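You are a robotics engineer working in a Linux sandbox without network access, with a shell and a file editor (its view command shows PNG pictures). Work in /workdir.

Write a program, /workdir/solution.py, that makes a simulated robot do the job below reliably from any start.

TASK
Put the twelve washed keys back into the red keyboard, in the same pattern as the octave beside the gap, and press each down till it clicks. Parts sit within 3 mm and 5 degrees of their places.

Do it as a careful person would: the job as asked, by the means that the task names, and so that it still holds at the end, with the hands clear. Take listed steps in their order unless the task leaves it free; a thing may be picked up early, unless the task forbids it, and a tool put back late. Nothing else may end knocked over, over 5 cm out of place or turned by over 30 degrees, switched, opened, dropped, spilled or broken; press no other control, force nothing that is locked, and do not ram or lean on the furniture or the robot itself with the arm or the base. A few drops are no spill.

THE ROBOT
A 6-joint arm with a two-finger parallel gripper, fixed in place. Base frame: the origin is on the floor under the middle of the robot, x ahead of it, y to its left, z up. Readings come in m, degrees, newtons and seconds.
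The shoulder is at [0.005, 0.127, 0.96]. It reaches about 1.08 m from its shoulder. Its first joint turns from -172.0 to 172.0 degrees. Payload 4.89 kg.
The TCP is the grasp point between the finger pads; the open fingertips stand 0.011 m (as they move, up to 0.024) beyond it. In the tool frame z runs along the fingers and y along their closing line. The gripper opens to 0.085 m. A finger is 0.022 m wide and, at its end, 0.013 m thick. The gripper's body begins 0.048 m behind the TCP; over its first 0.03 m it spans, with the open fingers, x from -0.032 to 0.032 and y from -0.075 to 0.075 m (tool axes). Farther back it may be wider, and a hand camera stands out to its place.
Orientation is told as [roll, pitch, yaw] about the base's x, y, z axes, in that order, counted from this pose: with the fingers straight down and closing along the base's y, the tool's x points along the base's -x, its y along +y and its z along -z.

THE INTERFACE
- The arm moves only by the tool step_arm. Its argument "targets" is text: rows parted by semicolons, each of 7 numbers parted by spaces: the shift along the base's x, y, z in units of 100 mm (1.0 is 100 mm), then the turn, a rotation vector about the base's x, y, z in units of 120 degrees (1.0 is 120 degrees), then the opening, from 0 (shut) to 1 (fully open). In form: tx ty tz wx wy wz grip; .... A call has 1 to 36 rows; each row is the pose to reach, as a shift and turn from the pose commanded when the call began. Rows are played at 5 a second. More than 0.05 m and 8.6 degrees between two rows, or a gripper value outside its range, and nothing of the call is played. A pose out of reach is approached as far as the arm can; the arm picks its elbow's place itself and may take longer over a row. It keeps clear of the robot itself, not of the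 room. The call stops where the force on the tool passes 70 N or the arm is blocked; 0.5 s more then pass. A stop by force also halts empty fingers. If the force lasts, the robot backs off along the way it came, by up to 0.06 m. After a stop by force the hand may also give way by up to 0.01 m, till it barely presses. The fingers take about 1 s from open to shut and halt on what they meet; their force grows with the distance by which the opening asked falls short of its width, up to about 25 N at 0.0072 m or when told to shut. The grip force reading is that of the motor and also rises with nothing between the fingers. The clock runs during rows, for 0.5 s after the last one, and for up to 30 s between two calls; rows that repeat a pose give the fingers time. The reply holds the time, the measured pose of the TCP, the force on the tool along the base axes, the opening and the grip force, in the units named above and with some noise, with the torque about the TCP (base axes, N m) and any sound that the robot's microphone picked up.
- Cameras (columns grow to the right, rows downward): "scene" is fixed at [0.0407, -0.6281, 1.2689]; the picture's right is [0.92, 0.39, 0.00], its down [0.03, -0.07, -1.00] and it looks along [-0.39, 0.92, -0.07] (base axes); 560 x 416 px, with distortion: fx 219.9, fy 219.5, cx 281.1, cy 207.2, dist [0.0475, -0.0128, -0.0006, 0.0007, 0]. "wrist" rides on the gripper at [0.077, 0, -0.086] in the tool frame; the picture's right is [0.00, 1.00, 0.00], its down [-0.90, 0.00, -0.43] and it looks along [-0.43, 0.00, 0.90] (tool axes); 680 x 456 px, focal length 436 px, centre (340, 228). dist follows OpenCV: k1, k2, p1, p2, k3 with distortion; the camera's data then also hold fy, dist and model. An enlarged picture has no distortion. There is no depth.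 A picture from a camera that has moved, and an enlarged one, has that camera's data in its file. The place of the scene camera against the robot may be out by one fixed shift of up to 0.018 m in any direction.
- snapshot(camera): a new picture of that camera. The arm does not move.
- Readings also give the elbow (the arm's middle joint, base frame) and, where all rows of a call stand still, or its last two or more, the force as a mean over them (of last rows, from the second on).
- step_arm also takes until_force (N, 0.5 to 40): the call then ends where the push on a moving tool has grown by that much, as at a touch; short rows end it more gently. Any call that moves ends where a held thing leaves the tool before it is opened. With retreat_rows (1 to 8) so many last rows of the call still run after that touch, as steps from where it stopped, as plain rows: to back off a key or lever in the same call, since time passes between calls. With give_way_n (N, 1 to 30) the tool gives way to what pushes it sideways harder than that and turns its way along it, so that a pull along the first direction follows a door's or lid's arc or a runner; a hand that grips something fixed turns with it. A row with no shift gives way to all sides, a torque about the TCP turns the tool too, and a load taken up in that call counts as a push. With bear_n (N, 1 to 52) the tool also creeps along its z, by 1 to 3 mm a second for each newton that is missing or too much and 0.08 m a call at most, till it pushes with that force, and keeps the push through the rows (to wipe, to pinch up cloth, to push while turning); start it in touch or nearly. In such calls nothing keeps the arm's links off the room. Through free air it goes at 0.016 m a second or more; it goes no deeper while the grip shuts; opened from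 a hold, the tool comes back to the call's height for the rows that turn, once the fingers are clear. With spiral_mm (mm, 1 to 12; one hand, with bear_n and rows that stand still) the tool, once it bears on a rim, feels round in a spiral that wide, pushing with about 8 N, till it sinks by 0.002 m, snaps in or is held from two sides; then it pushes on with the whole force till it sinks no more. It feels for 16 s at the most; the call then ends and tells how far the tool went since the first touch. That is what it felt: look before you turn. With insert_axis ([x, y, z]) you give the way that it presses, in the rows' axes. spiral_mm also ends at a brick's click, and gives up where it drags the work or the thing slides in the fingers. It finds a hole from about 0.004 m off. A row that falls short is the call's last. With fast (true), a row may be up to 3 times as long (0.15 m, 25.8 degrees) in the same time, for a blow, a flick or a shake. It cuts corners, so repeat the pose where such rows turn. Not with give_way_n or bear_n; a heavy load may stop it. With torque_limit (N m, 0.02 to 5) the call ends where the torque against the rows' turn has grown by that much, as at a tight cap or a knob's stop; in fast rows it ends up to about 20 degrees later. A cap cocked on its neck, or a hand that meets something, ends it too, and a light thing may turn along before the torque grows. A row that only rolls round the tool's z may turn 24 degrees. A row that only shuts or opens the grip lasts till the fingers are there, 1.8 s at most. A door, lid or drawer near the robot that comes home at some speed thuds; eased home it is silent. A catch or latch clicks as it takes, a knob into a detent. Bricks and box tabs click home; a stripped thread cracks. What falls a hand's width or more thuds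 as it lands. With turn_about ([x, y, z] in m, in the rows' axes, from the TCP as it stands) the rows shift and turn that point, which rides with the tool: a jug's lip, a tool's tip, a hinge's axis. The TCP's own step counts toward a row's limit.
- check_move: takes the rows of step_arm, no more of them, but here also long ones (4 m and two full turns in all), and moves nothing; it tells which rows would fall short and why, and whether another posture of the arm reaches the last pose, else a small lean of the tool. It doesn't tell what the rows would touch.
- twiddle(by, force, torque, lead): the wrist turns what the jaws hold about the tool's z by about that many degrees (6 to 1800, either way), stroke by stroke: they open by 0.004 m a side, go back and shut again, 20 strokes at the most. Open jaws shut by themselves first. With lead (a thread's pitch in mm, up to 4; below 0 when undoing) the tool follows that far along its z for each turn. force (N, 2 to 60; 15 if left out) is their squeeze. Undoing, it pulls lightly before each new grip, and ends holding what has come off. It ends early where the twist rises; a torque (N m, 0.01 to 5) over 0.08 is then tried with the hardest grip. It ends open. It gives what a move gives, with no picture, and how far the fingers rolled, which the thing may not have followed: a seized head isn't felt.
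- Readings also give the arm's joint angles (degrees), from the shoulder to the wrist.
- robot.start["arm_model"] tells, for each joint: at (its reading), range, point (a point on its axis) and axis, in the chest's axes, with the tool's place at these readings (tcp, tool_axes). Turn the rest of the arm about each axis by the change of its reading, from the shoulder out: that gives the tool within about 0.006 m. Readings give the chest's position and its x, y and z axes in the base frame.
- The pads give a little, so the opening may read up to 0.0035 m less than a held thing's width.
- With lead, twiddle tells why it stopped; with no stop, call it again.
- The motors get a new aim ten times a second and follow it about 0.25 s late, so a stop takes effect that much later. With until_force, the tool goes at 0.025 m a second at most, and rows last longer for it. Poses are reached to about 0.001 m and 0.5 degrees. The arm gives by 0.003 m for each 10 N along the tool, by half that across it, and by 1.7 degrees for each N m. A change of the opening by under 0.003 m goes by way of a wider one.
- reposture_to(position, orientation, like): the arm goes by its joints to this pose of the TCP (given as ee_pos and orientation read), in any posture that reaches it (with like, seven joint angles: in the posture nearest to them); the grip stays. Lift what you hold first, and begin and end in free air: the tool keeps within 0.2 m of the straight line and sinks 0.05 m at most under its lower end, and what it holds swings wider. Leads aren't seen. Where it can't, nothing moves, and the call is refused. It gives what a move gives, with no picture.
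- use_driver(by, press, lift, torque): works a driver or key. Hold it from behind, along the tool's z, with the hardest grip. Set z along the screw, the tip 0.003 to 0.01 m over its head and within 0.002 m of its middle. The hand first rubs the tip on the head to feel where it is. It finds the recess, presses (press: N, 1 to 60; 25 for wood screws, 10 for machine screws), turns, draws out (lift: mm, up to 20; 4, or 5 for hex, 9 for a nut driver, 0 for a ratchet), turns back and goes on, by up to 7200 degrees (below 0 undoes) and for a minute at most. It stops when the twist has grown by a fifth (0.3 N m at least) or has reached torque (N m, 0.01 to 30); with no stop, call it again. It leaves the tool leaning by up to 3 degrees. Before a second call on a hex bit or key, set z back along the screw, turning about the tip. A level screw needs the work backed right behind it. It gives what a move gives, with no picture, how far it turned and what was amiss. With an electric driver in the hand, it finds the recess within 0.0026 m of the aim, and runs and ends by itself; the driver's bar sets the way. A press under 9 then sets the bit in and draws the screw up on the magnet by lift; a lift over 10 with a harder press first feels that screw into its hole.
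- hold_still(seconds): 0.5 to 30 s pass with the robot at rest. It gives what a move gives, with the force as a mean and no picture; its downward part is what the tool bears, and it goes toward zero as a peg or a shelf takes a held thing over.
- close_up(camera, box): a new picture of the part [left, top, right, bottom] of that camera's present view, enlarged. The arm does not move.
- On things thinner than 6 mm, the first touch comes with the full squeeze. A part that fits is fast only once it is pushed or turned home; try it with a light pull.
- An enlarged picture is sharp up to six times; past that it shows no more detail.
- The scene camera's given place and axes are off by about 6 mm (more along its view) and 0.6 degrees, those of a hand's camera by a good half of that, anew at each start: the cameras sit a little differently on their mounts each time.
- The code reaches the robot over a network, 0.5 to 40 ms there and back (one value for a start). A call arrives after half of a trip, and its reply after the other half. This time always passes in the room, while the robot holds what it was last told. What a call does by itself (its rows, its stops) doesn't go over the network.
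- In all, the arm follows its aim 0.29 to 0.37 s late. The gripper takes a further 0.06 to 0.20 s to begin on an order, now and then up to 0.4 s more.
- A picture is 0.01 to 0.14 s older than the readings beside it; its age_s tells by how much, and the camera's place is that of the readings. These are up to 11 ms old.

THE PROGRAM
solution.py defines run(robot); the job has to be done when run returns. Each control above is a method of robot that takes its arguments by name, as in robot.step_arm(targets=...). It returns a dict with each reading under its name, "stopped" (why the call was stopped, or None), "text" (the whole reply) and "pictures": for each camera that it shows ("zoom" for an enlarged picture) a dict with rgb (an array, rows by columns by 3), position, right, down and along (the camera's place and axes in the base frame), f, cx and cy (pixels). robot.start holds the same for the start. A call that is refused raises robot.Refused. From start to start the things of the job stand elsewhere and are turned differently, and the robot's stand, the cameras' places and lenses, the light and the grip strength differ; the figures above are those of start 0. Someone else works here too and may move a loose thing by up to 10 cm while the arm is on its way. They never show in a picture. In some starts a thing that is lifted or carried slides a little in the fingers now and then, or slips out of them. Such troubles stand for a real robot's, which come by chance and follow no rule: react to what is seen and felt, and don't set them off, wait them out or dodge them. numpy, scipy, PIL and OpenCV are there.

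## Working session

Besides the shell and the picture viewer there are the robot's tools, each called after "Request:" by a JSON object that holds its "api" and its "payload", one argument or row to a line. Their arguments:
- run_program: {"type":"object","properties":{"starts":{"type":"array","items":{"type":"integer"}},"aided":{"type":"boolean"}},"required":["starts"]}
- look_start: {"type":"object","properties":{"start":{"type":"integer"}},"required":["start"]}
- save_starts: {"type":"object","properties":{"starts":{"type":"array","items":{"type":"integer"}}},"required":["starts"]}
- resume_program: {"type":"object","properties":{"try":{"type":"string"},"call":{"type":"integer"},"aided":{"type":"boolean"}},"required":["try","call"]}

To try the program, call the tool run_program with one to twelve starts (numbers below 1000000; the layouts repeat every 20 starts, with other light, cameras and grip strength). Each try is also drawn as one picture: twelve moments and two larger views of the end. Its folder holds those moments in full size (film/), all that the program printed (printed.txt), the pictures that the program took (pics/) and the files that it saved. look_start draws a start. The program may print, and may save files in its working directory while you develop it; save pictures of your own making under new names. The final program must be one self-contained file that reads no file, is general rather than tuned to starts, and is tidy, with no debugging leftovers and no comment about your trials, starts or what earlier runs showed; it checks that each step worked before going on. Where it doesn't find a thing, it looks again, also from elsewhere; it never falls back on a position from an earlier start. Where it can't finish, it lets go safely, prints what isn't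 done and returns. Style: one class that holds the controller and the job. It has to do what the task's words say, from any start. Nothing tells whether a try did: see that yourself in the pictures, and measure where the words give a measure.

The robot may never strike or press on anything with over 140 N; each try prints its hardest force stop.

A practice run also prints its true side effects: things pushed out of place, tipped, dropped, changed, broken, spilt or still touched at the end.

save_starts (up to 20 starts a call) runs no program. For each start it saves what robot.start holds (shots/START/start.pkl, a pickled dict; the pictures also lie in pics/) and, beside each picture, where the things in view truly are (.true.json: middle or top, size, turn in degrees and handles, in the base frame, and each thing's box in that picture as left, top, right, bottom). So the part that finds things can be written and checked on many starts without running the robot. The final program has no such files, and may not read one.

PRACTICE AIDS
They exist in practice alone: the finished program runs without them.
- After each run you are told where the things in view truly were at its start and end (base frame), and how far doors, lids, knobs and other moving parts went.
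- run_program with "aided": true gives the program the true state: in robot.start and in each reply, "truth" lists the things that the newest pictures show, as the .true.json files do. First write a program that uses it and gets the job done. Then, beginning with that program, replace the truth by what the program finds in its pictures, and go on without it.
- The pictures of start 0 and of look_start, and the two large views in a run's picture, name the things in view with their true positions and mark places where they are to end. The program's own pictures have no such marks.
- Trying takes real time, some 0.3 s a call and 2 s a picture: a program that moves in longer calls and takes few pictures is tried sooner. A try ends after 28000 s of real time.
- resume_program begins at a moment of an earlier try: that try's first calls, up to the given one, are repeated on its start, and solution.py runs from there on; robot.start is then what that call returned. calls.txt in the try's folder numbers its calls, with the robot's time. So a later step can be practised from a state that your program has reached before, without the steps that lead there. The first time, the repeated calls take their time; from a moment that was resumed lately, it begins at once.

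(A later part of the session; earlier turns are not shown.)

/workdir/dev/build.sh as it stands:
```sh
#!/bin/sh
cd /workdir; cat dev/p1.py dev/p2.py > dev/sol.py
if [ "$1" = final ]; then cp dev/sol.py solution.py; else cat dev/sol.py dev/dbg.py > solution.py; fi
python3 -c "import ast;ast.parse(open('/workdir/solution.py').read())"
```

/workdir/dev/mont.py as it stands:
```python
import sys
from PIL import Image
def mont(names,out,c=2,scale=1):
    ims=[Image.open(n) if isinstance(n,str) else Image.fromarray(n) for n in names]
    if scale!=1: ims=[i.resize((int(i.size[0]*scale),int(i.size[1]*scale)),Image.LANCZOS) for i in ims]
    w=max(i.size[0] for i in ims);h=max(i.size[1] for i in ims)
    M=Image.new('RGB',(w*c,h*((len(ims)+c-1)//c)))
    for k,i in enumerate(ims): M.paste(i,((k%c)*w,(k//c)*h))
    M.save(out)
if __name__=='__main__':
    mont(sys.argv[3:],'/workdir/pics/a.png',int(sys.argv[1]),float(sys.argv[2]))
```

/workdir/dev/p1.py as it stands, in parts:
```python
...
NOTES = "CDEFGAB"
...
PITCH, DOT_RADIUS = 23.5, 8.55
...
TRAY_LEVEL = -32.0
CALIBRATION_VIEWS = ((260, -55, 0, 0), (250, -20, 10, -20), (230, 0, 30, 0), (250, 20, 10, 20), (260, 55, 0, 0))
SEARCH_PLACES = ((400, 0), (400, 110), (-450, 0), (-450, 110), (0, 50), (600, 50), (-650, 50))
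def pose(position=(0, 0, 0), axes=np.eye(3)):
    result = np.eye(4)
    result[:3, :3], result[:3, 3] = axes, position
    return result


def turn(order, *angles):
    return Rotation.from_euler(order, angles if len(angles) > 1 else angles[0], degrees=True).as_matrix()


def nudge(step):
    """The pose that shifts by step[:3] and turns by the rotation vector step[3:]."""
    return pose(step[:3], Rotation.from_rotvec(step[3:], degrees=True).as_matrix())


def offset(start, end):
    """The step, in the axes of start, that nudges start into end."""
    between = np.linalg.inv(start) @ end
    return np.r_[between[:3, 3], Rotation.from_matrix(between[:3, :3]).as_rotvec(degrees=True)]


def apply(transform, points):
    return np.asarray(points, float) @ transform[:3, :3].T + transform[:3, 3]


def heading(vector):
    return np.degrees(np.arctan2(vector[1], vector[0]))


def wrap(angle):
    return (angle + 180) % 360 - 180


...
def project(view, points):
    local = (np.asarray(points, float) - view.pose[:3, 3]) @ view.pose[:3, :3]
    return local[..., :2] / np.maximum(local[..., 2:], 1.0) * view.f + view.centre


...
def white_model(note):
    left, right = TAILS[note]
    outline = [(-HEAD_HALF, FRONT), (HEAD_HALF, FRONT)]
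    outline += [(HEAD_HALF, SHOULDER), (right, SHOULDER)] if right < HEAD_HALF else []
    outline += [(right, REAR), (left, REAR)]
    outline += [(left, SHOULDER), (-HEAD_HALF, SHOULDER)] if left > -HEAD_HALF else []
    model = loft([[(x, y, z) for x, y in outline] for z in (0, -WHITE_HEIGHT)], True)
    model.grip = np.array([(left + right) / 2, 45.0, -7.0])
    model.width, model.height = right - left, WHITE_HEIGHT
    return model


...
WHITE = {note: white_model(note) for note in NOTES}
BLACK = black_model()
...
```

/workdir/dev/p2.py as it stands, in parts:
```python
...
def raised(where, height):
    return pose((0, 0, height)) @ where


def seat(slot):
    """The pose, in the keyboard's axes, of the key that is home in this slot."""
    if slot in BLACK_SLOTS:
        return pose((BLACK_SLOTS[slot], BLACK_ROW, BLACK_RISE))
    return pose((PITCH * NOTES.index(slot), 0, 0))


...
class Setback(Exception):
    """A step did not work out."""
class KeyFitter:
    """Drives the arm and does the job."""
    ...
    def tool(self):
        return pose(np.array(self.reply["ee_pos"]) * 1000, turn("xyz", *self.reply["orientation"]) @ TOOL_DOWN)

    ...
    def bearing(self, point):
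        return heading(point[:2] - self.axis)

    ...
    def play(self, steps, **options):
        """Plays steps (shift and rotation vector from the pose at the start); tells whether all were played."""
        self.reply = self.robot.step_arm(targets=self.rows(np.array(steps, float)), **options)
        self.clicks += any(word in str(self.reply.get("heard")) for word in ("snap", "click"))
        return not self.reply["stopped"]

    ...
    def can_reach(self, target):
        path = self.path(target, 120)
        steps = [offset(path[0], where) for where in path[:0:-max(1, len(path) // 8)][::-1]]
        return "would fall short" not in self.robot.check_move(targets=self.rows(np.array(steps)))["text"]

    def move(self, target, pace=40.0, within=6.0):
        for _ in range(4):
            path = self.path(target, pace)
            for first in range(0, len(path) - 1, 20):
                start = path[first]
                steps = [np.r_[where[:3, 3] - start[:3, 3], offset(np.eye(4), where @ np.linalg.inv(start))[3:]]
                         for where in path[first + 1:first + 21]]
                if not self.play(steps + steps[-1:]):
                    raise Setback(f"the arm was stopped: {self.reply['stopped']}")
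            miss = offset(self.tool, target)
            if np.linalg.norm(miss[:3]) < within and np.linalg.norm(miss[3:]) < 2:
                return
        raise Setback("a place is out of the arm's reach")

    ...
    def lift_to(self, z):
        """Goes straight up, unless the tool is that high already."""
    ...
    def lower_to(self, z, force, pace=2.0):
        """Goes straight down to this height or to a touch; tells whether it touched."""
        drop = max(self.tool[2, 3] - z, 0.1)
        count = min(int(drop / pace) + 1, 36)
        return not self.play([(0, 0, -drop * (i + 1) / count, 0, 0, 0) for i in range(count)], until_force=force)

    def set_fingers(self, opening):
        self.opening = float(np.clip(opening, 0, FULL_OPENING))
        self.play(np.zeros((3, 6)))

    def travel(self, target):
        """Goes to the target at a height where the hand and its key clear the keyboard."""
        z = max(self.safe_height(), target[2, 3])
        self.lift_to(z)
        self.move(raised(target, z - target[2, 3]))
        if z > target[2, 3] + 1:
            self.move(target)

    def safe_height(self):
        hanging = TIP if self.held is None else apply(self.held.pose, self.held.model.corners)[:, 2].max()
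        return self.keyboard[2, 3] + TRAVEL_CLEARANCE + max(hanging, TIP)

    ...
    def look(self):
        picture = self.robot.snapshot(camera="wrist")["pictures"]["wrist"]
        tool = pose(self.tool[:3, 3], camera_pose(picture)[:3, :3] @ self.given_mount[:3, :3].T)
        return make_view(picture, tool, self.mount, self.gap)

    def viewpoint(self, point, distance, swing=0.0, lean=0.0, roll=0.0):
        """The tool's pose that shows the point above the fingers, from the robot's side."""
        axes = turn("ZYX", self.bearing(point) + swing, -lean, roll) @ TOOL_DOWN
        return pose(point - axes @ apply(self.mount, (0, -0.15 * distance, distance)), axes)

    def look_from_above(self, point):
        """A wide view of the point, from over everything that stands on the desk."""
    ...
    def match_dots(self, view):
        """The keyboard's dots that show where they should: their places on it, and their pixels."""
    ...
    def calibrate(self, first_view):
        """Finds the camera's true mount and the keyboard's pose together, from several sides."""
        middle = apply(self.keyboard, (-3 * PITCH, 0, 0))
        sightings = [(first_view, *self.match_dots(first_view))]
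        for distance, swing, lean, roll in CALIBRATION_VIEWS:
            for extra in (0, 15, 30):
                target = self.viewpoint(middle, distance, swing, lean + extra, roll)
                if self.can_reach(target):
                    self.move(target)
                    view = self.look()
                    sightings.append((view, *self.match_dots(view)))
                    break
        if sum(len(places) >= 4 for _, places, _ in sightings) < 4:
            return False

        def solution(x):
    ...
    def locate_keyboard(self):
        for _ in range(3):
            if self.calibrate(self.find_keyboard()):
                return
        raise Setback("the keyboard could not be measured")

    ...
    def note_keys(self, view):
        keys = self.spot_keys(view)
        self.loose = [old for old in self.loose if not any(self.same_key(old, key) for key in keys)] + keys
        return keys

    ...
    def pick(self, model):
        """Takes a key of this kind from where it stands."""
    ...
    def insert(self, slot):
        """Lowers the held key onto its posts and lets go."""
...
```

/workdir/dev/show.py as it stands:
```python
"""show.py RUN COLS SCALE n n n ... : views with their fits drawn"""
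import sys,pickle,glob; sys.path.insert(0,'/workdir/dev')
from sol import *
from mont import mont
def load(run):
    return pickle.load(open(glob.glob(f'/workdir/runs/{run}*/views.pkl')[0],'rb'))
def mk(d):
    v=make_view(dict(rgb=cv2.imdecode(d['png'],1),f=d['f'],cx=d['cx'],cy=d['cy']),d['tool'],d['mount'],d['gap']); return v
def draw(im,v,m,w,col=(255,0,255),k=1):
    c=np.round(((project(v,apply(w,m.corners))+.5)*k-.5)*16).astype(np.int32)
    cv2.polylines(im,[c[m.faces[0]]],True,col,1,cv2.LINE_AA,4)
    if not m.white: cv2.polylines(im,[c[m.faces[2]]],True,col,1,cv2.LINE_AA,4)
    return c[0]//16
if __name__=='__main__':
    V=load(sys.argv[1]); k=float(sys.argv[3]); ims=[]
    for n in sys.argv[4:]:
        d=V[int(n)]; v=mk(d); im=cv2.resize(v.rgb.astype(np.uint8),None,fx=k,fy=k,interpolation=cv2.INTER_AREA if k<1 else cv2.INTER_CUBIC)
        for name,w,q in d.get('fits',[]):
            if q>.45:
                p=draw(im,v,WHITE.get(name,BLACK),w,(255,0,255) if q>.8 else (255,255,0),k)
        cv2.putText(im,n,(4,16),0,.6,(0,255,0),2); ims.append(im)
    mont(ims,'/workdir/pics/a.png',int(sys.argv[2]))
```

Request:
{"api": "run_program", "payload": {
  "starts": [0,1,2,3,5,6,8,9]
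}}

```text
start 0: the program ran to its end; ended at 325 s after 216 calls; force stops 0; side effects: none; picture: runs/017_start0/film.png
truly, at the start (base frame, m): practice keyboard middle [0.155, 0.88, 0.75], turned -54.0 degrees; red dot key middle [0.361, 0.613, 0.734], turned -45.0 degrees; orange dot key middle [0.517, 0.457, 0.734], turned -45.0 degrees; yellow dot key middle [0.424, 0.551, 0.734], turned -45.0 degrees; green dot key middle [0.486, 0.489, 0.734], turned -45.0 degrees; blue dot key middle [0.33, 0.644, 0.734], turned -45.0 degrees; purple dot key middle [0.455, 0.52, 0.734], turned -45.0 degrees; pink dot key middle [0.392, 0.582, 0.734], turned -45.0 degrees; black key middle [0.429, 0.712, 0.739], turned -45.0 degrees; black key middle [0.468, 0.673, 0.739], turned -45.0 degrees; black key middle [0.507, 0.634, 0.739], turned -45.0 degrees; black key middle [0.546, 0.595, 0.739], turned -45.0 degrees; black key middle [0.585, 0.556, 0.739], turned -45.0 degrees; valve guard middle [0.605, 0.23, 0.747], turned 45.0 degrees; tall power valve middle [0.648, 0.139, 0.796], turned -70.0 degrees; short preamp valve middle [0.687, 0.178, 0.785], turned -65.0 degrees
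truly, at the end (base frame, m): practice keyboard middle [0.155, 0.88, 0.75], turned -54.0 degrees; yellow dot key middle [0.173, 0.809, 0.746], turned -54.0 degrees; green dot key middle [0.187, 0.79, 0.746], turned -54.0 degrees; blue dot key middle [0.201, 0.771, 0.746], turned -54.0 degrees; purple dot key middle [0.215, 0.752, 0.746], turned -54.0 degrees; pink dot key middle [0.229, 0.733, 0.746], turned -54.0 degrees; black key middle [0.188, 0.83, 0.752], turned -54.0 degrees; black key middle [0.171, 0.854, 0.752], turned -54.0 degrees; black key middle [0.507, 0.634, 0.739], turned -45.0 degrees; black key middle [0.546, 0.595, 0.739], turned -45.0 degrees; black key middle [0.585, 0.556, 0.739], turned -45.0 degrees; drying tray middle [0.456, 0.583, 0.726], turned -45.0 degrees; valve guard middle [0.605, 0.23, 0.747], turned 45.0 degrees
Stopped: a place is out of the arm's reach.
Keys home: C D E F G A B C# D#

start 1: the program ran to its end; ended at 414 s after 327 calls; force stops 0; side effects: none; picture: runs/017_start1/film.png
truly, at the start (base frame, m): practice keyboard middle [0.064, 0.804, 0.75], turned -40.0 degrees; red dot key middle [0.291, 0.542, 0.734], turned -45.0 degrees; orange dot key middle [0.446, 0.387, 0.734], turned -45.0 degrees; yellow dot key middle [0.353, 0.48, 0.734], turned -45.0 degrees; green dot key middle [0.415, 0.418, 0.734], turned -45.0 degrees; blue dot key middle [0.26, 0.573, 0.734], turned -45.0 degrees; purple dot key middle [0.384, 0.449, 0.734], turned -45.0 degrees; pink dot key middle [0.322, 0.511, 0.734], turned -45.0 degrees; black key middle [0.359, 0.641, 0.739], turned -45.0 degrees; black key middle [0.397, 0.602, 0.739], turned -45.0 degrees; black key middle [0.436, 0.564,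 0.739], turned -45.0 degrees; black key middle [0.475, 0.525, 0.739], turned -45.0 degrees; black key middle [0.514, 0.486, 0.739], turned -45.0 degrees; bulbous rectifier valve middle [0.656, 0.147, 0.802], turned -15.0 degrees; tall power valve middle [0.577, 0.068, 0.796], turned -70.0 degrees; short preamp valve middle [0.617, 0.107, 0.785], turned -65.0 degrees
truly, at the end (base frame, m): practice keyboard middle [0.064, 0.804, 0.75], turned -40.0 degrees; yellow dot key middle [0.099, 0.739, 0.746], turned -40.0 degrees; blue dot key middle [0.135, 0.709, 0.746], turned -39.0 degrees; purple dot key middle [0.153, 0.694, 0.746], turned -40.0 degrees; pink dot key middle [0.171, 0.679, 0.746], turned -40.0 degrees; black key middle [0.139, 0.738, 0.752], turned -40.0 degrees; black key middle [0.086, 0.782, 0.752], turned -40.0 degrees; black key middle [0.107, 0.764, 0.752], turned -40.0 degrees; black key middle [0.475, 0.525, 0.739], turned -45.0 degrees; black key middle [0.514, 0.486, 0.739], turned -45.0 degrees
Stopped: the key is nowhere to be seen.
Keys home: C D E F G A B C# D# F#

start 2: the program ran to its end; ended at 429 s after 300 calls; force stops 0; side effects: none; picture: runs/017_start2/film.png
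truly, at the start (base frame, m): practice keyboard middle [-0.006, 0.85, 0.75], turned -49.0 degrees; red dot key middle [0.185, 0.578, 0.734], turned -45.0 degrees; orange dot key middle [0.34, 0.422, 0.734], turned -45.0 degrees; yellow dot key middle [0.247, 0.515, 0.734], turned -45.0 degrees; green dot key middle [0.309, 0.453, 0.734], turned -45.0 degrees; blue dot key middle [0.153, 0.609, 0.734], turned -45.0 degrees; purple dot key middle [0.278, 0.484, 0.734], turned -45.0 degrees; pink dot key middle [0.216, 0.547, 0.734], turned -45.0 degrees; black key middle [0.252, 0.677, 0.739], turned -45.0 degrees; black key middle [0.291, 0.638, 0.739], turned -45.0 degrees; black key middle [0.33, 0.599, 0.739], turned -45.0 degrees; black key middle [0.369, 0.56, 0.739], turned -45.0 degrees; black key middle [0.408, 0.521, 0.739], turned -45.0 degrees; bulbous rectifier valve middle [0.55, 0.182, 0.802], turned -15.0 degrees; tall power valve middle [0.59, 0.222, 0.796], turned -35.0 degrees; short preamp valve middle [0.511, 0.143, 0.785], turned -65.0 degrees
truly, at the end (base frame, m): practice keyboard middle [-0.006, 0.85, 0.75], turned -49.0 degrees; red dot key middle [-0.013, 0.816, 0.746], turned -49.0 degrees; orange dot key middle [0.003, 0.798, 0.746], turned -49.0 degrees; yellow dot key middle [0.018, 0.781, 0.746], turned -49.0 degrees; green dot key middle [0.034, 0.763, 0.746], turned -49.0 degrees; blue dot key middle [0.05, 0.746, 0.746], turned -48.0 degrees; purple dot key middle [0.065, 0.728, 0.746], turned -49.0 degrees; pink dot key middle [0.081, 0.71, 0.746], turned -49.0 degrees; black key middle [0.031, 0.804, 0.752], turned -49.0 degrees; black key middle [0.094, 0.733, 0.751], turned -48.0 degrees; black key middle [0.076, 0.754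, 0.752], turned -49.0 degrees; black key middle [0.012, 0.826, 0.752], turned -49.0 degrees; black key middle [0.058, 0.773, 0.752], turned -49.0 degrees; keyboard leaflet middle [0.2, 0.982, 0.853], turned -45.0 degrees; drying tray middle [0.279, 0.548, 0.726], turned -45.0 degrees
Keys home: C D E F G A B C# D# F# G# A#

start 3: the program ran to its end; ended at 251 s after 184 calls; force stops 0; side effects: none; picture: runs/017_start3/film.png
truly, at the start (base frame, m): practice keyboard middle [0.053, 0.761, 0.75], turned -44.0 degrees; red dot key middle [0.255, 0.507, 0.734], turned -45.0 degrees; orange dot key middle [0.411, 0.351, 0.734], turned -45.0 degrees; yellow dot key middle [0.317, 0.445, 0.734], turned -45.0 degrees; green dot key middle [0.38, 0.383, 0.734], turned -45.0 degrees; blue dot key middle [0.224, 0.538, 0.734], turned -45.0 degrees; purple dot key middle [0.349, 0.414, 0.734], turned -45.0 degrees; pink dot key middle [0.286, 0.476, 0.734], turned -45.0 degrees; black key middle [0.323, 0.606, 0.739], turned -45.0 degrees; black key middle [0.362, 0.567, 0.739], turned -45.0 degrees; black key middle [0.401, 0.528, 0.739], turned -45.0 degrees; black key middle [0.44, 0.489, 0.739], turned -45.0 degrees; black key middle [0.479, 0.45, 0.739], turned -45.0 degrees; drying tray middle [0.35, 0.477, 0.726], turned -45.0 degrees; keyboard leaflet middle [0.224, 0.933, 0.853], turned -42.0 degrees
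truly, at the end (base frame, m): practice keyboard middle [0.053, 0.761, 0.75], turned -44.0 degrees; red dot key middle [0.05, 0.726, 0.746], turned -44.0 degrees; orange dot key middle [0.067, 0.71, 0.746], turned -44.0 degrees; yellow dot key middle [0.084, 0.694, 0.746], turned -44.0 degrees; green dot key middle [0.101, 0.678, 0.746], turned -44.0 degrees; blue dot key middle [0.118, 0.661, 0.746], turned -44.0 degrees; purple dot key middle [0.135, 0.645, 0.746], turned -44.0 degrees; pink dot key middle [0.152, 0.629, 0.746], turned -44.0 degrees; black key middle [0.323, 0.606, 0.739], turned -45.0 degrees; black key middle [0.362, 0.567, 0.739], turned -45.0 degrees; black key middle [0.401, 0.528, 0.739], turned -45.0 degrees; black key middle [0.44, 0.489, 0.739], turned -45.0 degrees; black key middle [0.479, 0.45, 0.739], turned -45.0 degrees; drying tray middle [0.35, 0.477, 0.726], turned -45.0 degrees; keyboard leaflet middle [0.224, 0.933, 0.853], turned -42.0 degrees
Stopped: a place is out of the arm's reach.
Keys home: C D E F G A B

start 5: the program ran to its end; ended at 76 s after 57 calls; force stops 0; side effects: none; picture: runs/017_start5/film.png
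truly, at the start (base frame, m): practice keyboard middle [0.065, 0.843, 0.75], turned -43.0 degrees; red dot key middle [0.255, 0.578, 0.734], turned -45.0 degrees; orange dot key middle [0.411, 0.422, 0.734], turned -45.0 degrees; yellow dot key middle [0.317, 0.515, 0.734], turned -45.0 degrees; green dot key middle [0.38, 0.453, 0.734], turned -45.0 degrees; blue dot key middle [0.224, 0.609, 0.734], turned -45.0 degrees; purple dot key middle [0.349, 0.484, 0.734], turned -45.0 degrees; pink dot key middle [0.286, 0.547, 0.734], turned -45.0 degrees; black key middle [0.323, 0.677, 0.739], turned -45.0 degrees; black key middle [0.362, 0.638, 0.739], turned -45.0 degrees; black key middle [0.401, 0.599, 0.739], turned -45.0 degrees; black key middle [0.44, 0.56, 0.739], turned -45.0 degrees; black key middle [0.479, 0.521, 0.739], turned -45.0 degrees
truly, at the end (base frame, m): practice keyboard middle [0.065, 0.843, 0.75], turned -43.0 degrees; red dot key middle [0.062, 0.808, 0.746], turned -43.0 degrees; orange dot key middle [0.214, 0.625, 0.738], turned 130.0 degrees; yellow dot key middle [0.317, 0.515, 0.734], turned -45.0 degrees; green dot key middle [0.38, 0.453, 0.734], turned -45.0 degrees; blue dot key middle [0.227, 0.605, 0.734], turned -45.0 degrees; purple dot key middle [0.349, 0.484, 0.734], turned -45.0 degrees; pink dot key middle [0.286, 0.547, 0.734], turned -45.0 degrees; black key middle [0.323, 0.677, 0.739], turned -45.0 degrees; black key middle [0.362, 0.638, 0.739], turned -45.0 degrees; black key middle [0.401, 0.599, 0.739], turned -45.0 degrees; black key middle [0.44, 0.56, 0.739], turned -45.0 degrees; black key middle [0.479, 0.521, 0.739], turned -45.0 degrees; drying tray middle [0.35, 0.548, 0.726], turned -45.0 degrees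; keyboard leaflet middle [0.235, 1.012, 0.853], turned -47.0 degrees
Stopped: the arm was stopped: stopped in row 11: the held thing left the tool; the commanded pose is now the measured one.
Keys home: C

start 6: the program ran to its end; ended at 433 s after 295 calls; force stops 0; side effects: none; picture: runs/017_start6/film.png
truly, at the start (base frame, m): practice keyboard middle [0.625, 0.693, 0.75], turned -86.0 degrees; red dot key middle [0.589, 0.278, 0.734], turned -90.0 degrees; orange dot key middle [0.589, 0.058, 0.734], turned -90.0 degrees; yellow dot key middle [0.589, 0.19, 0.734], turned -90.0 degrees; green dot key middle [0.589, 0.102, 0.734], turned -90.0 degrees; blue dot key middle [0.589, 0.322, 0.734], turned -90.0 degrees; purple dot key middle [0.589, 0.146, 0.734], turned -90.0 degrees; pink dot key middle [0.589, 0.234, 0.734], turned -90.0 degrees; black key middle [0.707, 0.3, 0.739], turned -90.0 degrees; black key middle [0.707, 0.245, 0.739], turned -90.0 degrees; black key middle [0.707, 0.19, 0.739], turned -90.0 degrees; black key middle [0.707, 0.135, 0.739], turned -90.0 degrees; black key middle [0.707, 0.08, 0.739], turned -90.0 degrees; bulbous rectifier valve middle [0.568, -0.26, 0.802], turned -60.0 degrees; tall power valve middle [0.624, -0.26, 0.796], turned -80.0 degrees; valve guard middle [0.49, -0.165, 0.747], turned 0.0 degrees
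truly, at the end (base frame, m): practice keyboard middle [0.625, 0.693, 0.75], turned -86.0 degrees; red dot key middle [0.599, 0.67, 0.746], turned -86.0 degrees; orange dot key middle [0.601, 0.647, 0.746], turned -86.0 degrees; yellow dot key middle [0.603, 0.623, 0.746], turned -86.0 degrees; green dot key middle [0.605, 0.6, 0.746], turned -86.0 degrees; blue dot key middle [0.607, 0.576, 0.746], turned -85.0 degrees; purple dot key middle [0.609, 0.553, 0.746], turned -86.0 degrees; pink dot key middle [0.61, 0.529, 0.746], turned -86.0 degrees; black key middle [0.632, 0.567, 0.752], turned -85.0 degrees; black key middle [0.627, 0.634, 0.752], turned -86.0 degrees; black key middle [0.625, 0.663, 0.752], turned -85.0 degrees; black key middle [0.63, 0.593, 0.752], turned -85.0 degrees; black key middle [0.635, 0.539, 0.752], turned -86.0 degrees; keyboard leaflet middle [0.878, 0.474, 0.853], turned -89.0 degrees; drying tray middle [0.635, 0.19, 0.726], turned -90.0 degrees
Keys home: C D E F G A B C# D# F# G# A#

start 8: the program ran to its end; ended at 281 s after 205 calls; force stops 0; side effects: none; picture: runs/017_start8/film.png
truly, at the start (base frame, m): practice keyboard middle [0.037, 0.837, 0.75], turned -55.0 degrees; red dot key middle [0.255, 0.578, 0.734], turned -45.0 degrees; orange dot key middle [0.411, 0.422, 0.734], turned -45.0 degrees; yellow dot key middle [0.317, 0.515, 0.734], turned -45.0 degrees; green dot key middle [0.38, 0.453, 0.734], turned -45.0 degrees; blue dot key middle [0.224, 0.609, 0.734], turned -45.0 degrees; purple dot key middle [0.349, 0.484, 0.734], turned -45.0 degrees; pink dot key middle [0.286, 0.547, 0.734], turned -45.0 degrees; black key middle [0.323, 0.677, 0.739], turned -45.0 degrees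; black key middle [0.362, 0.638, 0.739], turned -45.0 degrees; black key middle [0.401, 0.599, 0.739], turned -45.0 degrees; black key middle [0.44, 0.56, 0.739], turned -45.0 degrees; black key middle [0.479, 0.521, 0.739], turned -45.0 degrees
truly, at the end (base frame, m): practice keyboard middle [0.037, 0.837, 0.75], turned -55.0 degrees; red dot key middle [0.027, 0.803, 0.746], turned -55.0 degrees; orange dot key middle [0.04, 0.784, 0.746], turned -55.0 degrees; yellow dot key middle [0.054, 0.765, 0.746], turned -55.0 degrees; green dot key middle [0.067, 0.746, 0.746], turned -55.0 degrees; blue dot key middle [0.081, 0.727, 0.746], turned -55.0 degrees; purple dot key middle [0.095, 0.708, 0.746], turned -55.0 degrees; pink dot key middle [0.108, 0.688, 0.746], turned -55.0 degrees; black key middle [0.323, 0.677, 0.739], turned -45.0 degrees; black key middle [0.362, 0.638, 0.739], turned -45.0 degrees; black key middle [0.401, 0.599, 0.739], turned -45.0 degrees; black key middle [0.44, 0.56, 0.739], turned -45.0 degrees; black key middle [0.479, 0.521, 0.739], turned -45.0 degrees; drying tray middle [0.35, 0.548, 0.726], turned -45.0 degrees; valve guard middle [0.499, 0.194, 0.747], turned 45.0 degrees; tall power valve middle [0.66, 0.222, 0.796], turned -35.0 degrees
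Stopped: a place is out of the arm's reach.
Keys home: C D E F G A B

start 9: the program ran to its end; ended at 93 s after 93 calls; force stops 0; side effects: keys c is still touched; picture: runs/017_start9/film.png
truly, at the start (base frame, m): practice keyboard middle [0.139, 0.792, 0.75], turned -48.0 degrees; red dot key middle [0.361, 0.542, 0.734], turned -45.0 degrees; orange dot key middle [0.517, 0.387, 0.734], turned -45.0 degrees; yellow dot key middle [0.424, 0.48, 0.734], turned -45.0 degrees; green dot key middle [0.486, 0.418, 0.734], turned -45.0 degrees; blue dot key middle [0.33, 0.573, 0.734], turned -45.0 degrees; purple dot key middle [0.455, 0.449, 0.734], turned -45.0 degrees; pink dot key middle [0.392, 0.511, 0.734], turned -45.0 degrees; black key middle [0.429, 0.641, 0.739], turned -45.0 degrees; black key middle [0.468, 0.602, 0.739], turned -45.0 degrees; black key middle [0.507, 0.564, 0.739], turned -45.0 degrees; black key middle [0.546, 0.525, 0.739], turned -45.0 degrees; black key middle [0.585, 0.486, 0.739], turned -45.0 degrees; drying tray middle [0.456, 0.513, 0.726], turned -45.0 degrees; valve guard middle [0.605, 0.159, 0.747], turned 45.0 degrees
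truly, at the end (base frame, m): practice keyboard middle [0.139, 0.792, 0.75], turned -48.0 degrees; red dot key middle [0.048, 0.786, 0.989], turned 56.0 degrees; orange dot key middle [0.517, 0.387, 0.734], turned -45.0 degrees; yellow dot key middle [0.424, 0.48, 0.734], turned -45.0 degrees; green dot key middle [0.486, 0.418, 0.734], turned -45.0 degrees; blue dot key middle [0.33, 0.573, 0.734], turned -45.0 degrees; purple dot key middle [0.455, 0.449, 0.734], turned -45.0 degrees; pink dot key middle [0.392, 0.511, 0.734], turned -45.0 degrees; black key middle [0.429, 0.641, 0.739], turned -45.0 degrees; black key middle [0.468, 0.602, 0.739], turned -45.0 degrees; black key middle [0.507, 0.564, 0.739], turned -45.0 degrees; black key middle [0.546, 0.525, 0.739], turned -45.0 degrees; black key middle [0.585, 0.486, 0.739], turned -45.0 degrees; keyboard leaflet middle [0.369, 0.942, 0.853], turned -44.0 degrees
Stopped: the keyboard could not be measured.
Keys home:
```

```bash
cd /workdir; f(){ echo "== $1"; grep -v "lower_to\|set_fingers\|align\|safe_h" runs/017_start$1/log.txt | tail -$2 | cut -c1-190; }; f 0 5; f 3 4; f 5 7; f 9 16 | head -9; echo; grep -h "calibrate" runs/017_start*/log.txt | cut -c1-150
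```

```text
== 0
    t312 spot_keys(view29) -> []
    t312 look_from_above([431.2 560.1 756.3]) -> view30
    t314 spot_keys(view30) -> [blk[546.2 595.8 754.6][  0.   -0.  -44.9]q1.00, blk[507.6 634.4 754.7][  0.   -0.  134.9]q0.98]
   t314 travel([507.6 634.4 813.5][-180.     0.    44.9]) -> RAISED Setback("a place is out of the arm's reach")
cpu 8 views 31
== 3
  t240 pick(blk) -> RAISED Setback("a place is out of the arm's reach")
   t240 find_key(blk) -> blk[404.9 532.5 754.4][ -0.   -0.  134.3]q0.89
   t240 travel([404.9 532.5 813.4][-180.    -0.    44.3]) -> RAISED Setback("a place is out of the arm's reach")
cpu 6 views 22
== 5
  t58 pick(D) held-off [ 0.  -1.7 -1.8  0.   0.   0. ]
   t58 find_key(D) -> D[375.3 386.9 745.1][  0.    0.  -44.9]q0.97
   t58 travel([407.1 418.8 813.4][ 180.     0.  -134.9])
  t70 insert(D) -> RAISED Setback('the arm was stopped: stopped in row 11: the held thing left the tool; the commanded pose is now the measured one')
   t70 travel([ 77.  789.3 828.3][ 180.     0.  -132.8]) -> RAISED Setback('the arm was stopped: stopped in row 11: the held thing left the tool; the commanded pose is now the measured one')
     !  stopped in row 11: the held thing left the tool; the commanded pose is now the measured one
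cpu 3 views 10
== 9
   t24 travel([352.9 543.8 812.9][ 180.     0.  -133.9])
  t32 insert(C) -> RAISED Setback('the keyboard could not be measured')
   t32 travel([127.4 759.7 825.6][-180.     0.  -137.5])
   t36 measure_held(view8) held-off [ 0.3 -1.9  0.3  0.   0.   0.8]
   t36 track_keyboard(view8) -> False kb [ 95.9 724.9 755.7][  0.    0.  -47.5]
   t36 locate_keyboard() -> RAISED Setback('the keyboard could not be measured')
    t36 find_keyboard() -> view9
     t36 look_from_above([ 95.9 724.9 755.7]) -> view9

  t5 calibrate(view0) -> True kb [105.4 816.9 756.3][  0.    0.  -53.6] mount [-4.   2.8 -3.5  0.2  0.1 -0.4]
  t7 calibrate(view0) -> True kb [ 30.  730.1 756.2][  0.    0.  -39.8] mount [-0.2  2.8  7.3 -0.  -0.3  0.1]
  t4 calibrate(view0) -> True kb [-49.9 783.4 756. ][  0.    0.  -48.4] mount [-5.2  1.6  3.8  0.2  0.3  0.2]
  t5 calibrate(view0) -> True kb [ 15.3 690.3 756.2][  0.    0.  -43.5] mount [-0.1  1.3  3.3 -0.2  0.1  0.3]
  t4 calibrate(view0) -> True kb [ 28.1 771.1 756.2][  0.    0.  -42.8] mount [-6.2  1.5 -6.3 -0.1 -0.3  0.1]
  t6 calibrate(view0) -> True kb [549.7 666.1 756.2][  0.    0.  -85.5] mount [-3.  -0.3 -2.6  0.2 -0.1 -0.1]
  t4 calibrate(view0) -> True kb [-14.7 774.3 756.3][  0.    0.  -54.9] mount [-1.3  0.6 -4.7  0.5 -0.1  0.1]
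  t5 calibrate(view0) -> True kb [ 95.9 724.9 755.7][  0.    0.  -47.5] mount [ 1.7  1.3 -5.8 -0.9  0.5 -0.7]
    t42 calibrate(view9) -> False kb [ 94.1 725.8 756.6][  0.    0.  -47.7] mount [ 1.7  1.3 -5.8 -0.9  0.5 -0.7]
    t60 calibrate(view15) -> False kb [ 93.8 725.6 756.6][  0.    0.  -47.7] mount [ 1.7  1.3 -5.8 -0.9  0.5 -0.7]
    t78 calibrate(view21) -> False kb [ 94.  725.6 756.6][  0.    0.  -47.7] mount [ 1.7  1.3 -5.8 -0.9  0.5 -0.7]
```

View /workdir/runs/017_start5/film.png

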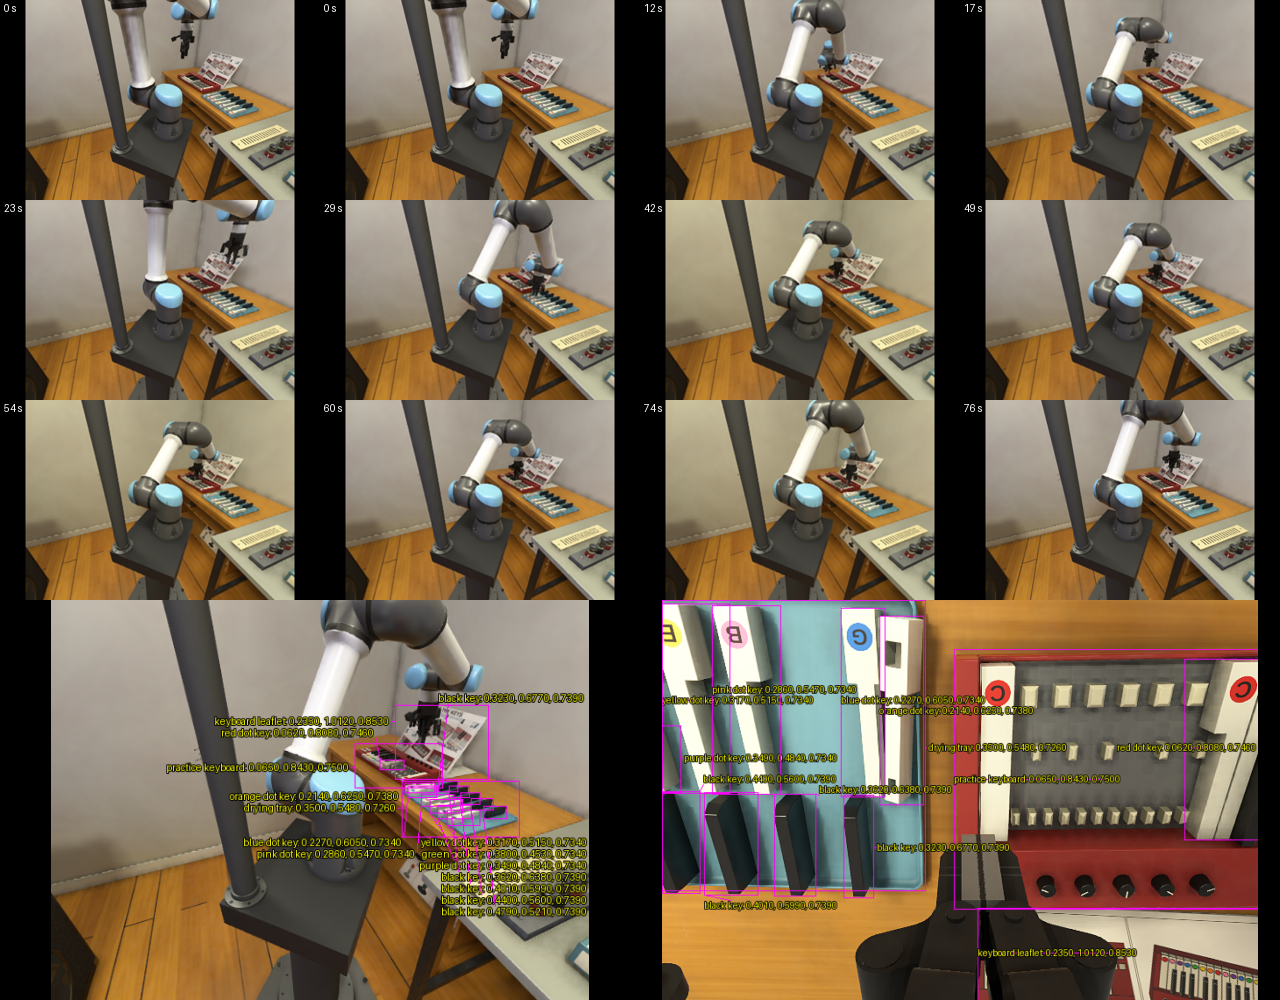

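```bash
cd /workdir/dev; cat > t13.py <<'E'
from show import *
np.set_printoptions(precision=2,suppress=True,linewidth=170)
def cal(V,ns,show=True):
    k=KeyFitter.__new__(KeyFitter); k.home=[]; k.keyboard=V[ns[-1]]['keyboard']; M=V[0]['mount']
    S=[(v,*k.match_dots(v)) for v in (mk(V[n]) for n in ns)]
    def res(x,split=False):
        for v,_,_ in S: v.pose=v.tool@M@nudge(x[:6])
        kb=k.keyboard@pose(x[6:9],turn('z',x[9]))
        r=[(project(v,apply(kb,p))-q) for v,p,q in S]
        return r if split else np.concatenate([a.ravel() for a in r]+[x[:3]/30,x[3:6]/5])
    f=least_squares(res,np.zeros(10),loss='soft_l1',f_scale=.3); kb=k.keyboard@pose(f.x[6:9],turn('z',f.x[9]))
    print('mount',f.x[:6],'kb',kb[:3,3],round(heading(kb[:,0]),2),'sd',np.sqrt(np.diag(np.linalg.inv(f.jac.T@f.jac)))*.1)
    if show:
        for n,r in zip(ns,res(f.x,True)): print('   ',n,len(r),r.mean(0),r.std(0),V[n]['tool'][:3,3])
if __name__=='__main__':
    V=load('017_start9'); cal(V,range(6)); cal(V,range(9,15)); cal(V,range(15,21),False)
    cal(load('017_start6'),range(6))
E
python3 t13.py; python3 show.py 017_start9 4 0.6 0 1 2 3 4 5 8 12
```

```text
mount [ 1.65  1.35 -5.78 -0.86  0.48 -0.73] kb [ 95.92 724.92 755.67] -47.55 sd [0.14 0.24 0.09 0.05 0.04 0.06 0.02 0.09 0.06 0.07]
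    0 7 [-0.01  0.01] [0.16 0.13] [ 162.7  778.  1059.9]
    1 7 [0.12 0.08] [0.07 0.09] [ 52.3 774.8 913.8]
    2 7 [-0.01 -0.13] [0.18 0.15] [ -7.1 772.8 894. ]
    3 7 [-0.51 -0.21] [0.1  0.32] [ 52.3 714.2 872.1]
    4 5 [ 0.28 -0.05] [0.05 0.29] [108.6 771.7 892.8]
    5 5 [0.01 0.18] [0.03 0.09] [ 49.4 772.9 915. ]
mount [ 4.27  3.41 -5.91 -0.46 -0.04 -0.39] kb [ 95.06 724.79 755.98] -48.09 sd [0.21 0.18 0.16 0.03 0.02 0.09 0.07 0.12 0.13 0.08]
    9 7 [ 0.01 -0.02] [0.07 0.05] [  97.8  676.8 1058.8]
    10 4 [0.01 0.04] [0.09 0.04] [ 47.  774.7 914.7]
    11 4 [ 0.1  -0.26] [0.1  0.08] [ -7.3 773.  896.2]
    12 3 [-0.14  0.46] [0.35 0.1 ] [ 50.5 718.9 873.5]
    13 1 [-0.46 -0.02] [0. 0.] [104.6 775.7 892.3]
    14 0 [nan nan] [nan nan] [ 50.9 780.1 916.7]
mount [ 4.15  3.65 -5.94 -0.46 -0.14 -0.43] kb [ 95.74 724.73 756.1 ] -48.09 sd [0.15 0.15 0.13 0.03 0.02 0.07 0.05 0.1  0.09 0.07]
mount [-3.03 -0.31 -2.57  0.16 -0.06 -0.12] kb [549.73 666.14 756.21] -85.46 sd [0.07 0.14 0.08 0.03 0.02 0.04 0.02 0.06 0.04 0.04]
    0 7 [0.04 0.02] [0.07 0.01] [ 597.2  656.7 1060. ]
    1 7 [-0.07  0.08] [0.13 0.08] [545.2 740.8 922.6]
    2 7 [ 0.03 -0.2 ] [0.11 0.13] [493.3 766.8 898.9]
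    3 7 [0.05 0.08] [0.09 0.18] [509.8 689.2 878.2]
    4 7 [-0.02  0.04] [0.07 0.04] [589.8 707.4 899.4]
    5 6 [-0.05 -0.04] [0.04 0.14] [544.3 739.9 922.2]/workdir/dev/t13.py:14: RuntimeWarning: Mean of empty slice.
  for n,r in zip(ns,res(f.x,True)): print('   ',n,len(r),r.mean(0),r.std(0),V[n]['tool'][:3,3])
numpy/_core/_methods.py:136: RuntimeWarning: invalid value encountered in divide
  ret = um.true_divide(
numpy/_core/_methods.py:222: RuntimeWarning: Degrees of freedom <= 0 for slice
  ret = _var(a, axis=axis, dtype=dtype, out=out, ddof=ddof,
numpy/_core/_methods.py:180: RuntimeWarning: invalid value encountered in divide
  arrmean = um.true_divide(arrmean, div, out=arrmean,
numpy/_core/_methods.py:211: RuntimeWarning: invalid value encountered in divide
  ret = um.true_divide(
```

View /workdir/pics/a.png

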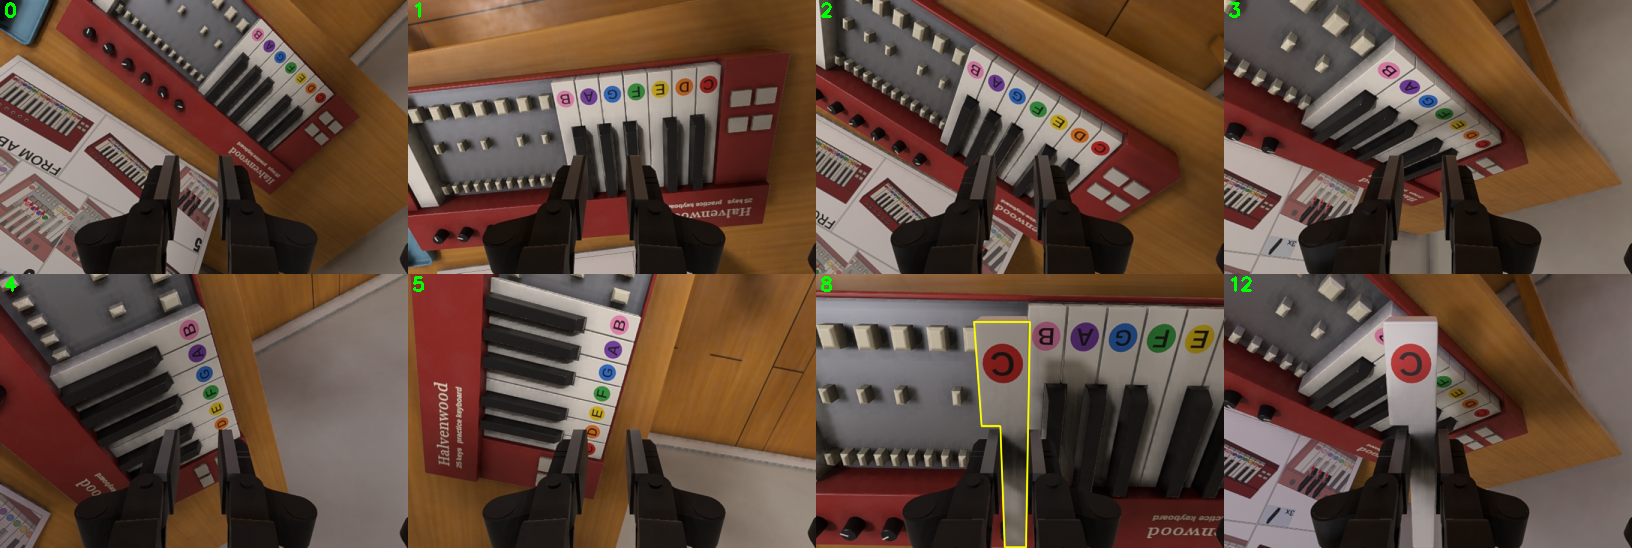

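```bash
cd /workdir; cat > dev/stat.py <<'E'
import sys,re,glob,numpy as np
np.set_printoptions(precision=1,suppress=True,linewidth=170)
for f in sorted(glob.glob(f'/workdir/runs/{sys.argv[1]}*/log.txt')):
    L=open(f).read().split('\n'); out=[]; prev=None; slot=''; ins=[]; press=[]
    for i,l in enumerate(L):
        m=re.search(r' (?:fit|insert)\((\S+?)[,)]',l)
        if m: slot=m.group(1)
        m=re.search(r'held-off \[(.*?)\]',l)
        if m:
            h=np.array(m.group(1).split(),float)
            if 'measure_held' in l and prev is not None and (abs(h-prev)>[1,1.2,1,1,1,1]).any(): out.append(f'{slot} slide {h-prev}')
            prev=h
        m=re.search(r'lower_to\(.*tip-kb (\S+)',l)
        if m and 'insert(' in [x for x in L[:i] if re.search(r' (insert|pick|press|take|set_down|grasp)\(',x)][-1]: ins.append(slot+':'+m.group(1))
        if 'left the tool' in l and '!' in l: out.append(slot+' DROP')
    print(f.split('/')[-2],' '.join(ins),'|','; '.join(out))
E
python3 dev/stat.py 017; python3 dev/stat.py 015_start2;  python3 dev/stat.py 014_start[07]; cd dev; python3 show.py 017_start0 2 1 30 29; cp ../pics/a.png ../pics/b.png; python3 show.py 017_start3 2 1 6 21; python3 mont.py 1 1 ../pics/b.png ../pics/a.png
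```

```text
017_start0 C:0.9 D:0.3 E:1.1 F:-0.1 G:0.6 A:2.2 B:0.7 C#:7.4 D#:8.2 | 
017_start1 C:3.1 D:25.6 D:0.4 E:1.4 F:4.9 G:1.3 A:15.5 A:6.3 B:12.1 B:17.5 B:0.8 C#:17.2 C#:7.7 D#:8.8 F#:25.2 F#:6.4 | 
017_start2 C:0.1 D:1.8 E:-0.2 F:4.4 G:3.3 A:1.6 B:3.8 C#:31.0 C#:18.6 C#:8.0 D#:8.2 F#:8.6 G#:7.8 A#:15.6 A#:16.0 A#:7.4 | 
017_start3 C:4.2 D:0.6 E:4.2 F:6.2 F:0.8 G:1.1 A:4.7 B:3.2 | 
017_start5 C:1.2 | D DROP
017_start6 C:0.2 D:3.0 E:0.7 F:25.2 F:3.5 G:5.8 A:1.6 B:1.8 C#:8.9 D#:7.2 F#:18.7 F#:12.5 G#:7.5 A#:15.2 | F# slide [ 0.1 -0.4 -4.8  0.9  0.  -0.1]; F# slide [-0.1  0.8 -3.2 -0.6 -0.   0.1]; A# slide [ 0.2  0.2 -3.8  0.4  0.   0.1]
017_start8 C:13.6 C:3.8 D:12.6 D:3.9 E:2.9 F:3.3 G:1.6 A:1.9 B:-0.0 | 
017_start9  | 
015_start2 C:3.8 D:1.3 E:23.6 E:0.7 F:4.3 G:0.4 A:3.3 B:2.9 | 
014_start0 C:0.4 D:1.2 E:0.6 F:3.3 G:0.2 A:2.0 B:3.9 | 
014_start7 C:1.4 D:2.9 E:1.7 F:0.4 G:0.5 A:0.7 B:0.5 C#:8.1 D#:7.3 F#:16.4 F#:8.0 G#:7.7 A#:8.0 | 
```

View /workdir/pics/a.png

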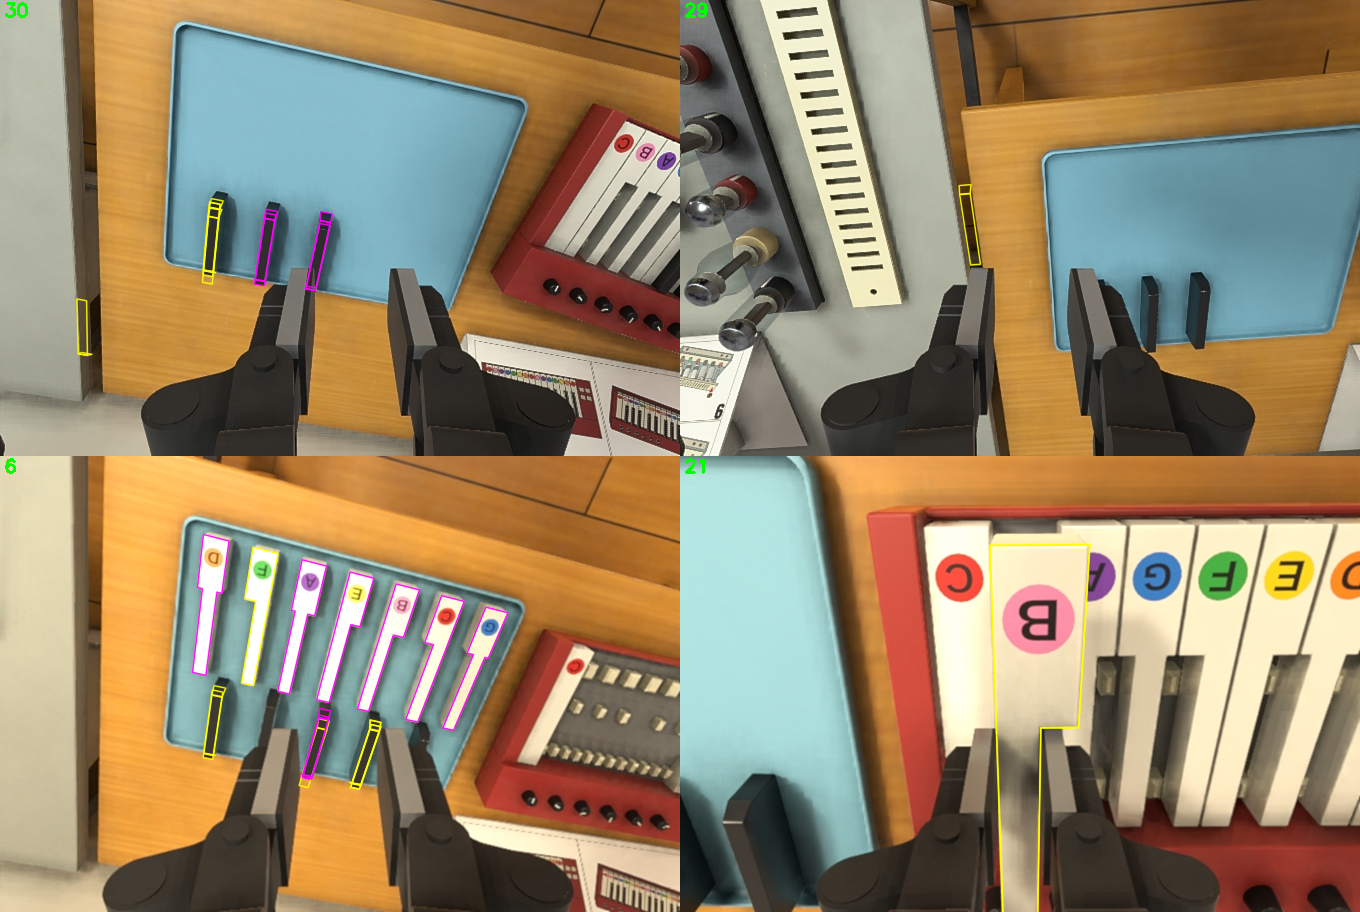

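```bash
cd /workdir/dev; python3 - <<'E'
p='p1.py'; s=open(p).read()
s=s.replace("CALIBRATION_VIEWS = ((260, -55, 0, 0), (250, -20, 10, -20), (230, 0, 30, 0), (250, 20, 10, 20), (260, 55, 0, 0))",
"""CALIBRATION_VIEWS = ((-80, 220, 50, 0, 0), (-60, 240, 0, 0, 25), (0, 280, 0, 30, 0), (0, 280, 0, -5, 0),
                     (-60, 240, 0, 0, -25), (-80, 220, -50, 0, 0))""")
s=s.replace("45.0, -7.0]","45.0, -10.5]")
open(p,'w').write(s)
p='p2.py'; s=open(p).read()
s=s.replace("self.play(steps + steps[-1:])","self.play(steps + steps[-1:] * 3)")
s=s.replace('''        middle = apply(self.keyboard, (-3 * PITCH, 0, 0))
''','')
s=s.replace('''        for distance, swing, lean, roll in CALIBRATION_VIEWS:
            for extra in (0, 15, 30):
                target = self.viewpoint(middle, distance, swing, lean + extra, roll)
''','''        for x, distance, swing, lean, roll in CALIBRATION_VIEWS:
            point = apply(self.keyboard, (x, 0, 0))
            square = wrap(2 * (heading(self.keyboard[:, 1]) - self.bearing(point))) / 2
            for extra in (0, 15, 30):
                target = self.viewpoint(point, distance, square + swing, lean + extra, roll)
''')
old=s[s.index('        drop = max(self.tool[2, 3] - z, 0.1)'):s.index('    def set_fingers')]
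s=s.replace(old,'''        for attempt in range(6):
            start = self.tool[2, 3]
            count = int(np.clip((start - z) / pace + 1, 1, 36))
            if self.play([(0, 0, dz, 0, 0, 0) for dz in np.linspace(0, min(z - start, 0), count + 1)[1:]], until_force=force):
                return False
            if "left the tool" in self.reply["stopped"]:
                raise Setback("the key slipped out of the fingers")
            if attempt and start - self.tool[2, 3] < 1:
                break
        return True

''')
open(p,'w').write(s)
E
./build.sh; cd ..; cat >> solution.py <<'E'

def run(robot):
    k = KeyFitter(robot); k.opening = 0
    rng = np.random.default_rng(int(abs(robot.start["ee_pos"][0]) * 1e4))
    cases = []
    try:
        k.locate_keyboard()
        order = list(rng.permutation(list(NOTES)))[:4] + ["C#", "F#", "A#"]
        k.note_keys(k.look_from_above(apply(k.keyboard, (400, 80, 0))))
        for i, slot in enumerate(order):
            model = WHITE.get(slot, BLACK)
            try:
                k.pick(model)
            except Setback:
                k.opening = 30; k.lift_to(850); k.held = None; continue
            start = k.tool; goal = k.keyboard @ seat(slot) @ np.linalg.inv(k.held.pose)
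            s = rng.uniform(0.05, 1.0)
            mid = start @ nudge(offset(start, goal) * s)
            k.travel(raised(mid, k.safe_height() - mid[2, 3]))
            here = k.tool[:3, 3].copy(); k.set_fingers(40); k.held = None; k.set_fingers(0); k.lift_to(900)
            here[2] = 745; n0 = len(_VIEWS); T = {}
            for d, sw, le, ro in ((330, 0, -10, 0), (300, 0, 10, 28), (300, 0, 10, -28)):
                t = k.viewpoint(here, d, sw, le, ro)
                if not k.can_reach(t): t = k.viewpoint(here, d, sw, le + 20, ro)
                k.move(t); k.look()
            k.play(np.zeros((1, 6)))
            cases.append(dict(slot=slot, here=here, views=list(range(n0, len(_VIEWS))), truth=k.reply["truth"]))
    except Exception:
        print(_tb.format_exc()[-400:])
    open("log.txt", "w").write("\n".join(_LOG) + "\n"); _pk.dump(_VIEWS, open("views.pkl", "wb")); _pk.dump(cases, open("cases.pkl", "wb"))
E
cp solution.py dev/exp_drop.py
```

```text
(no output)
```

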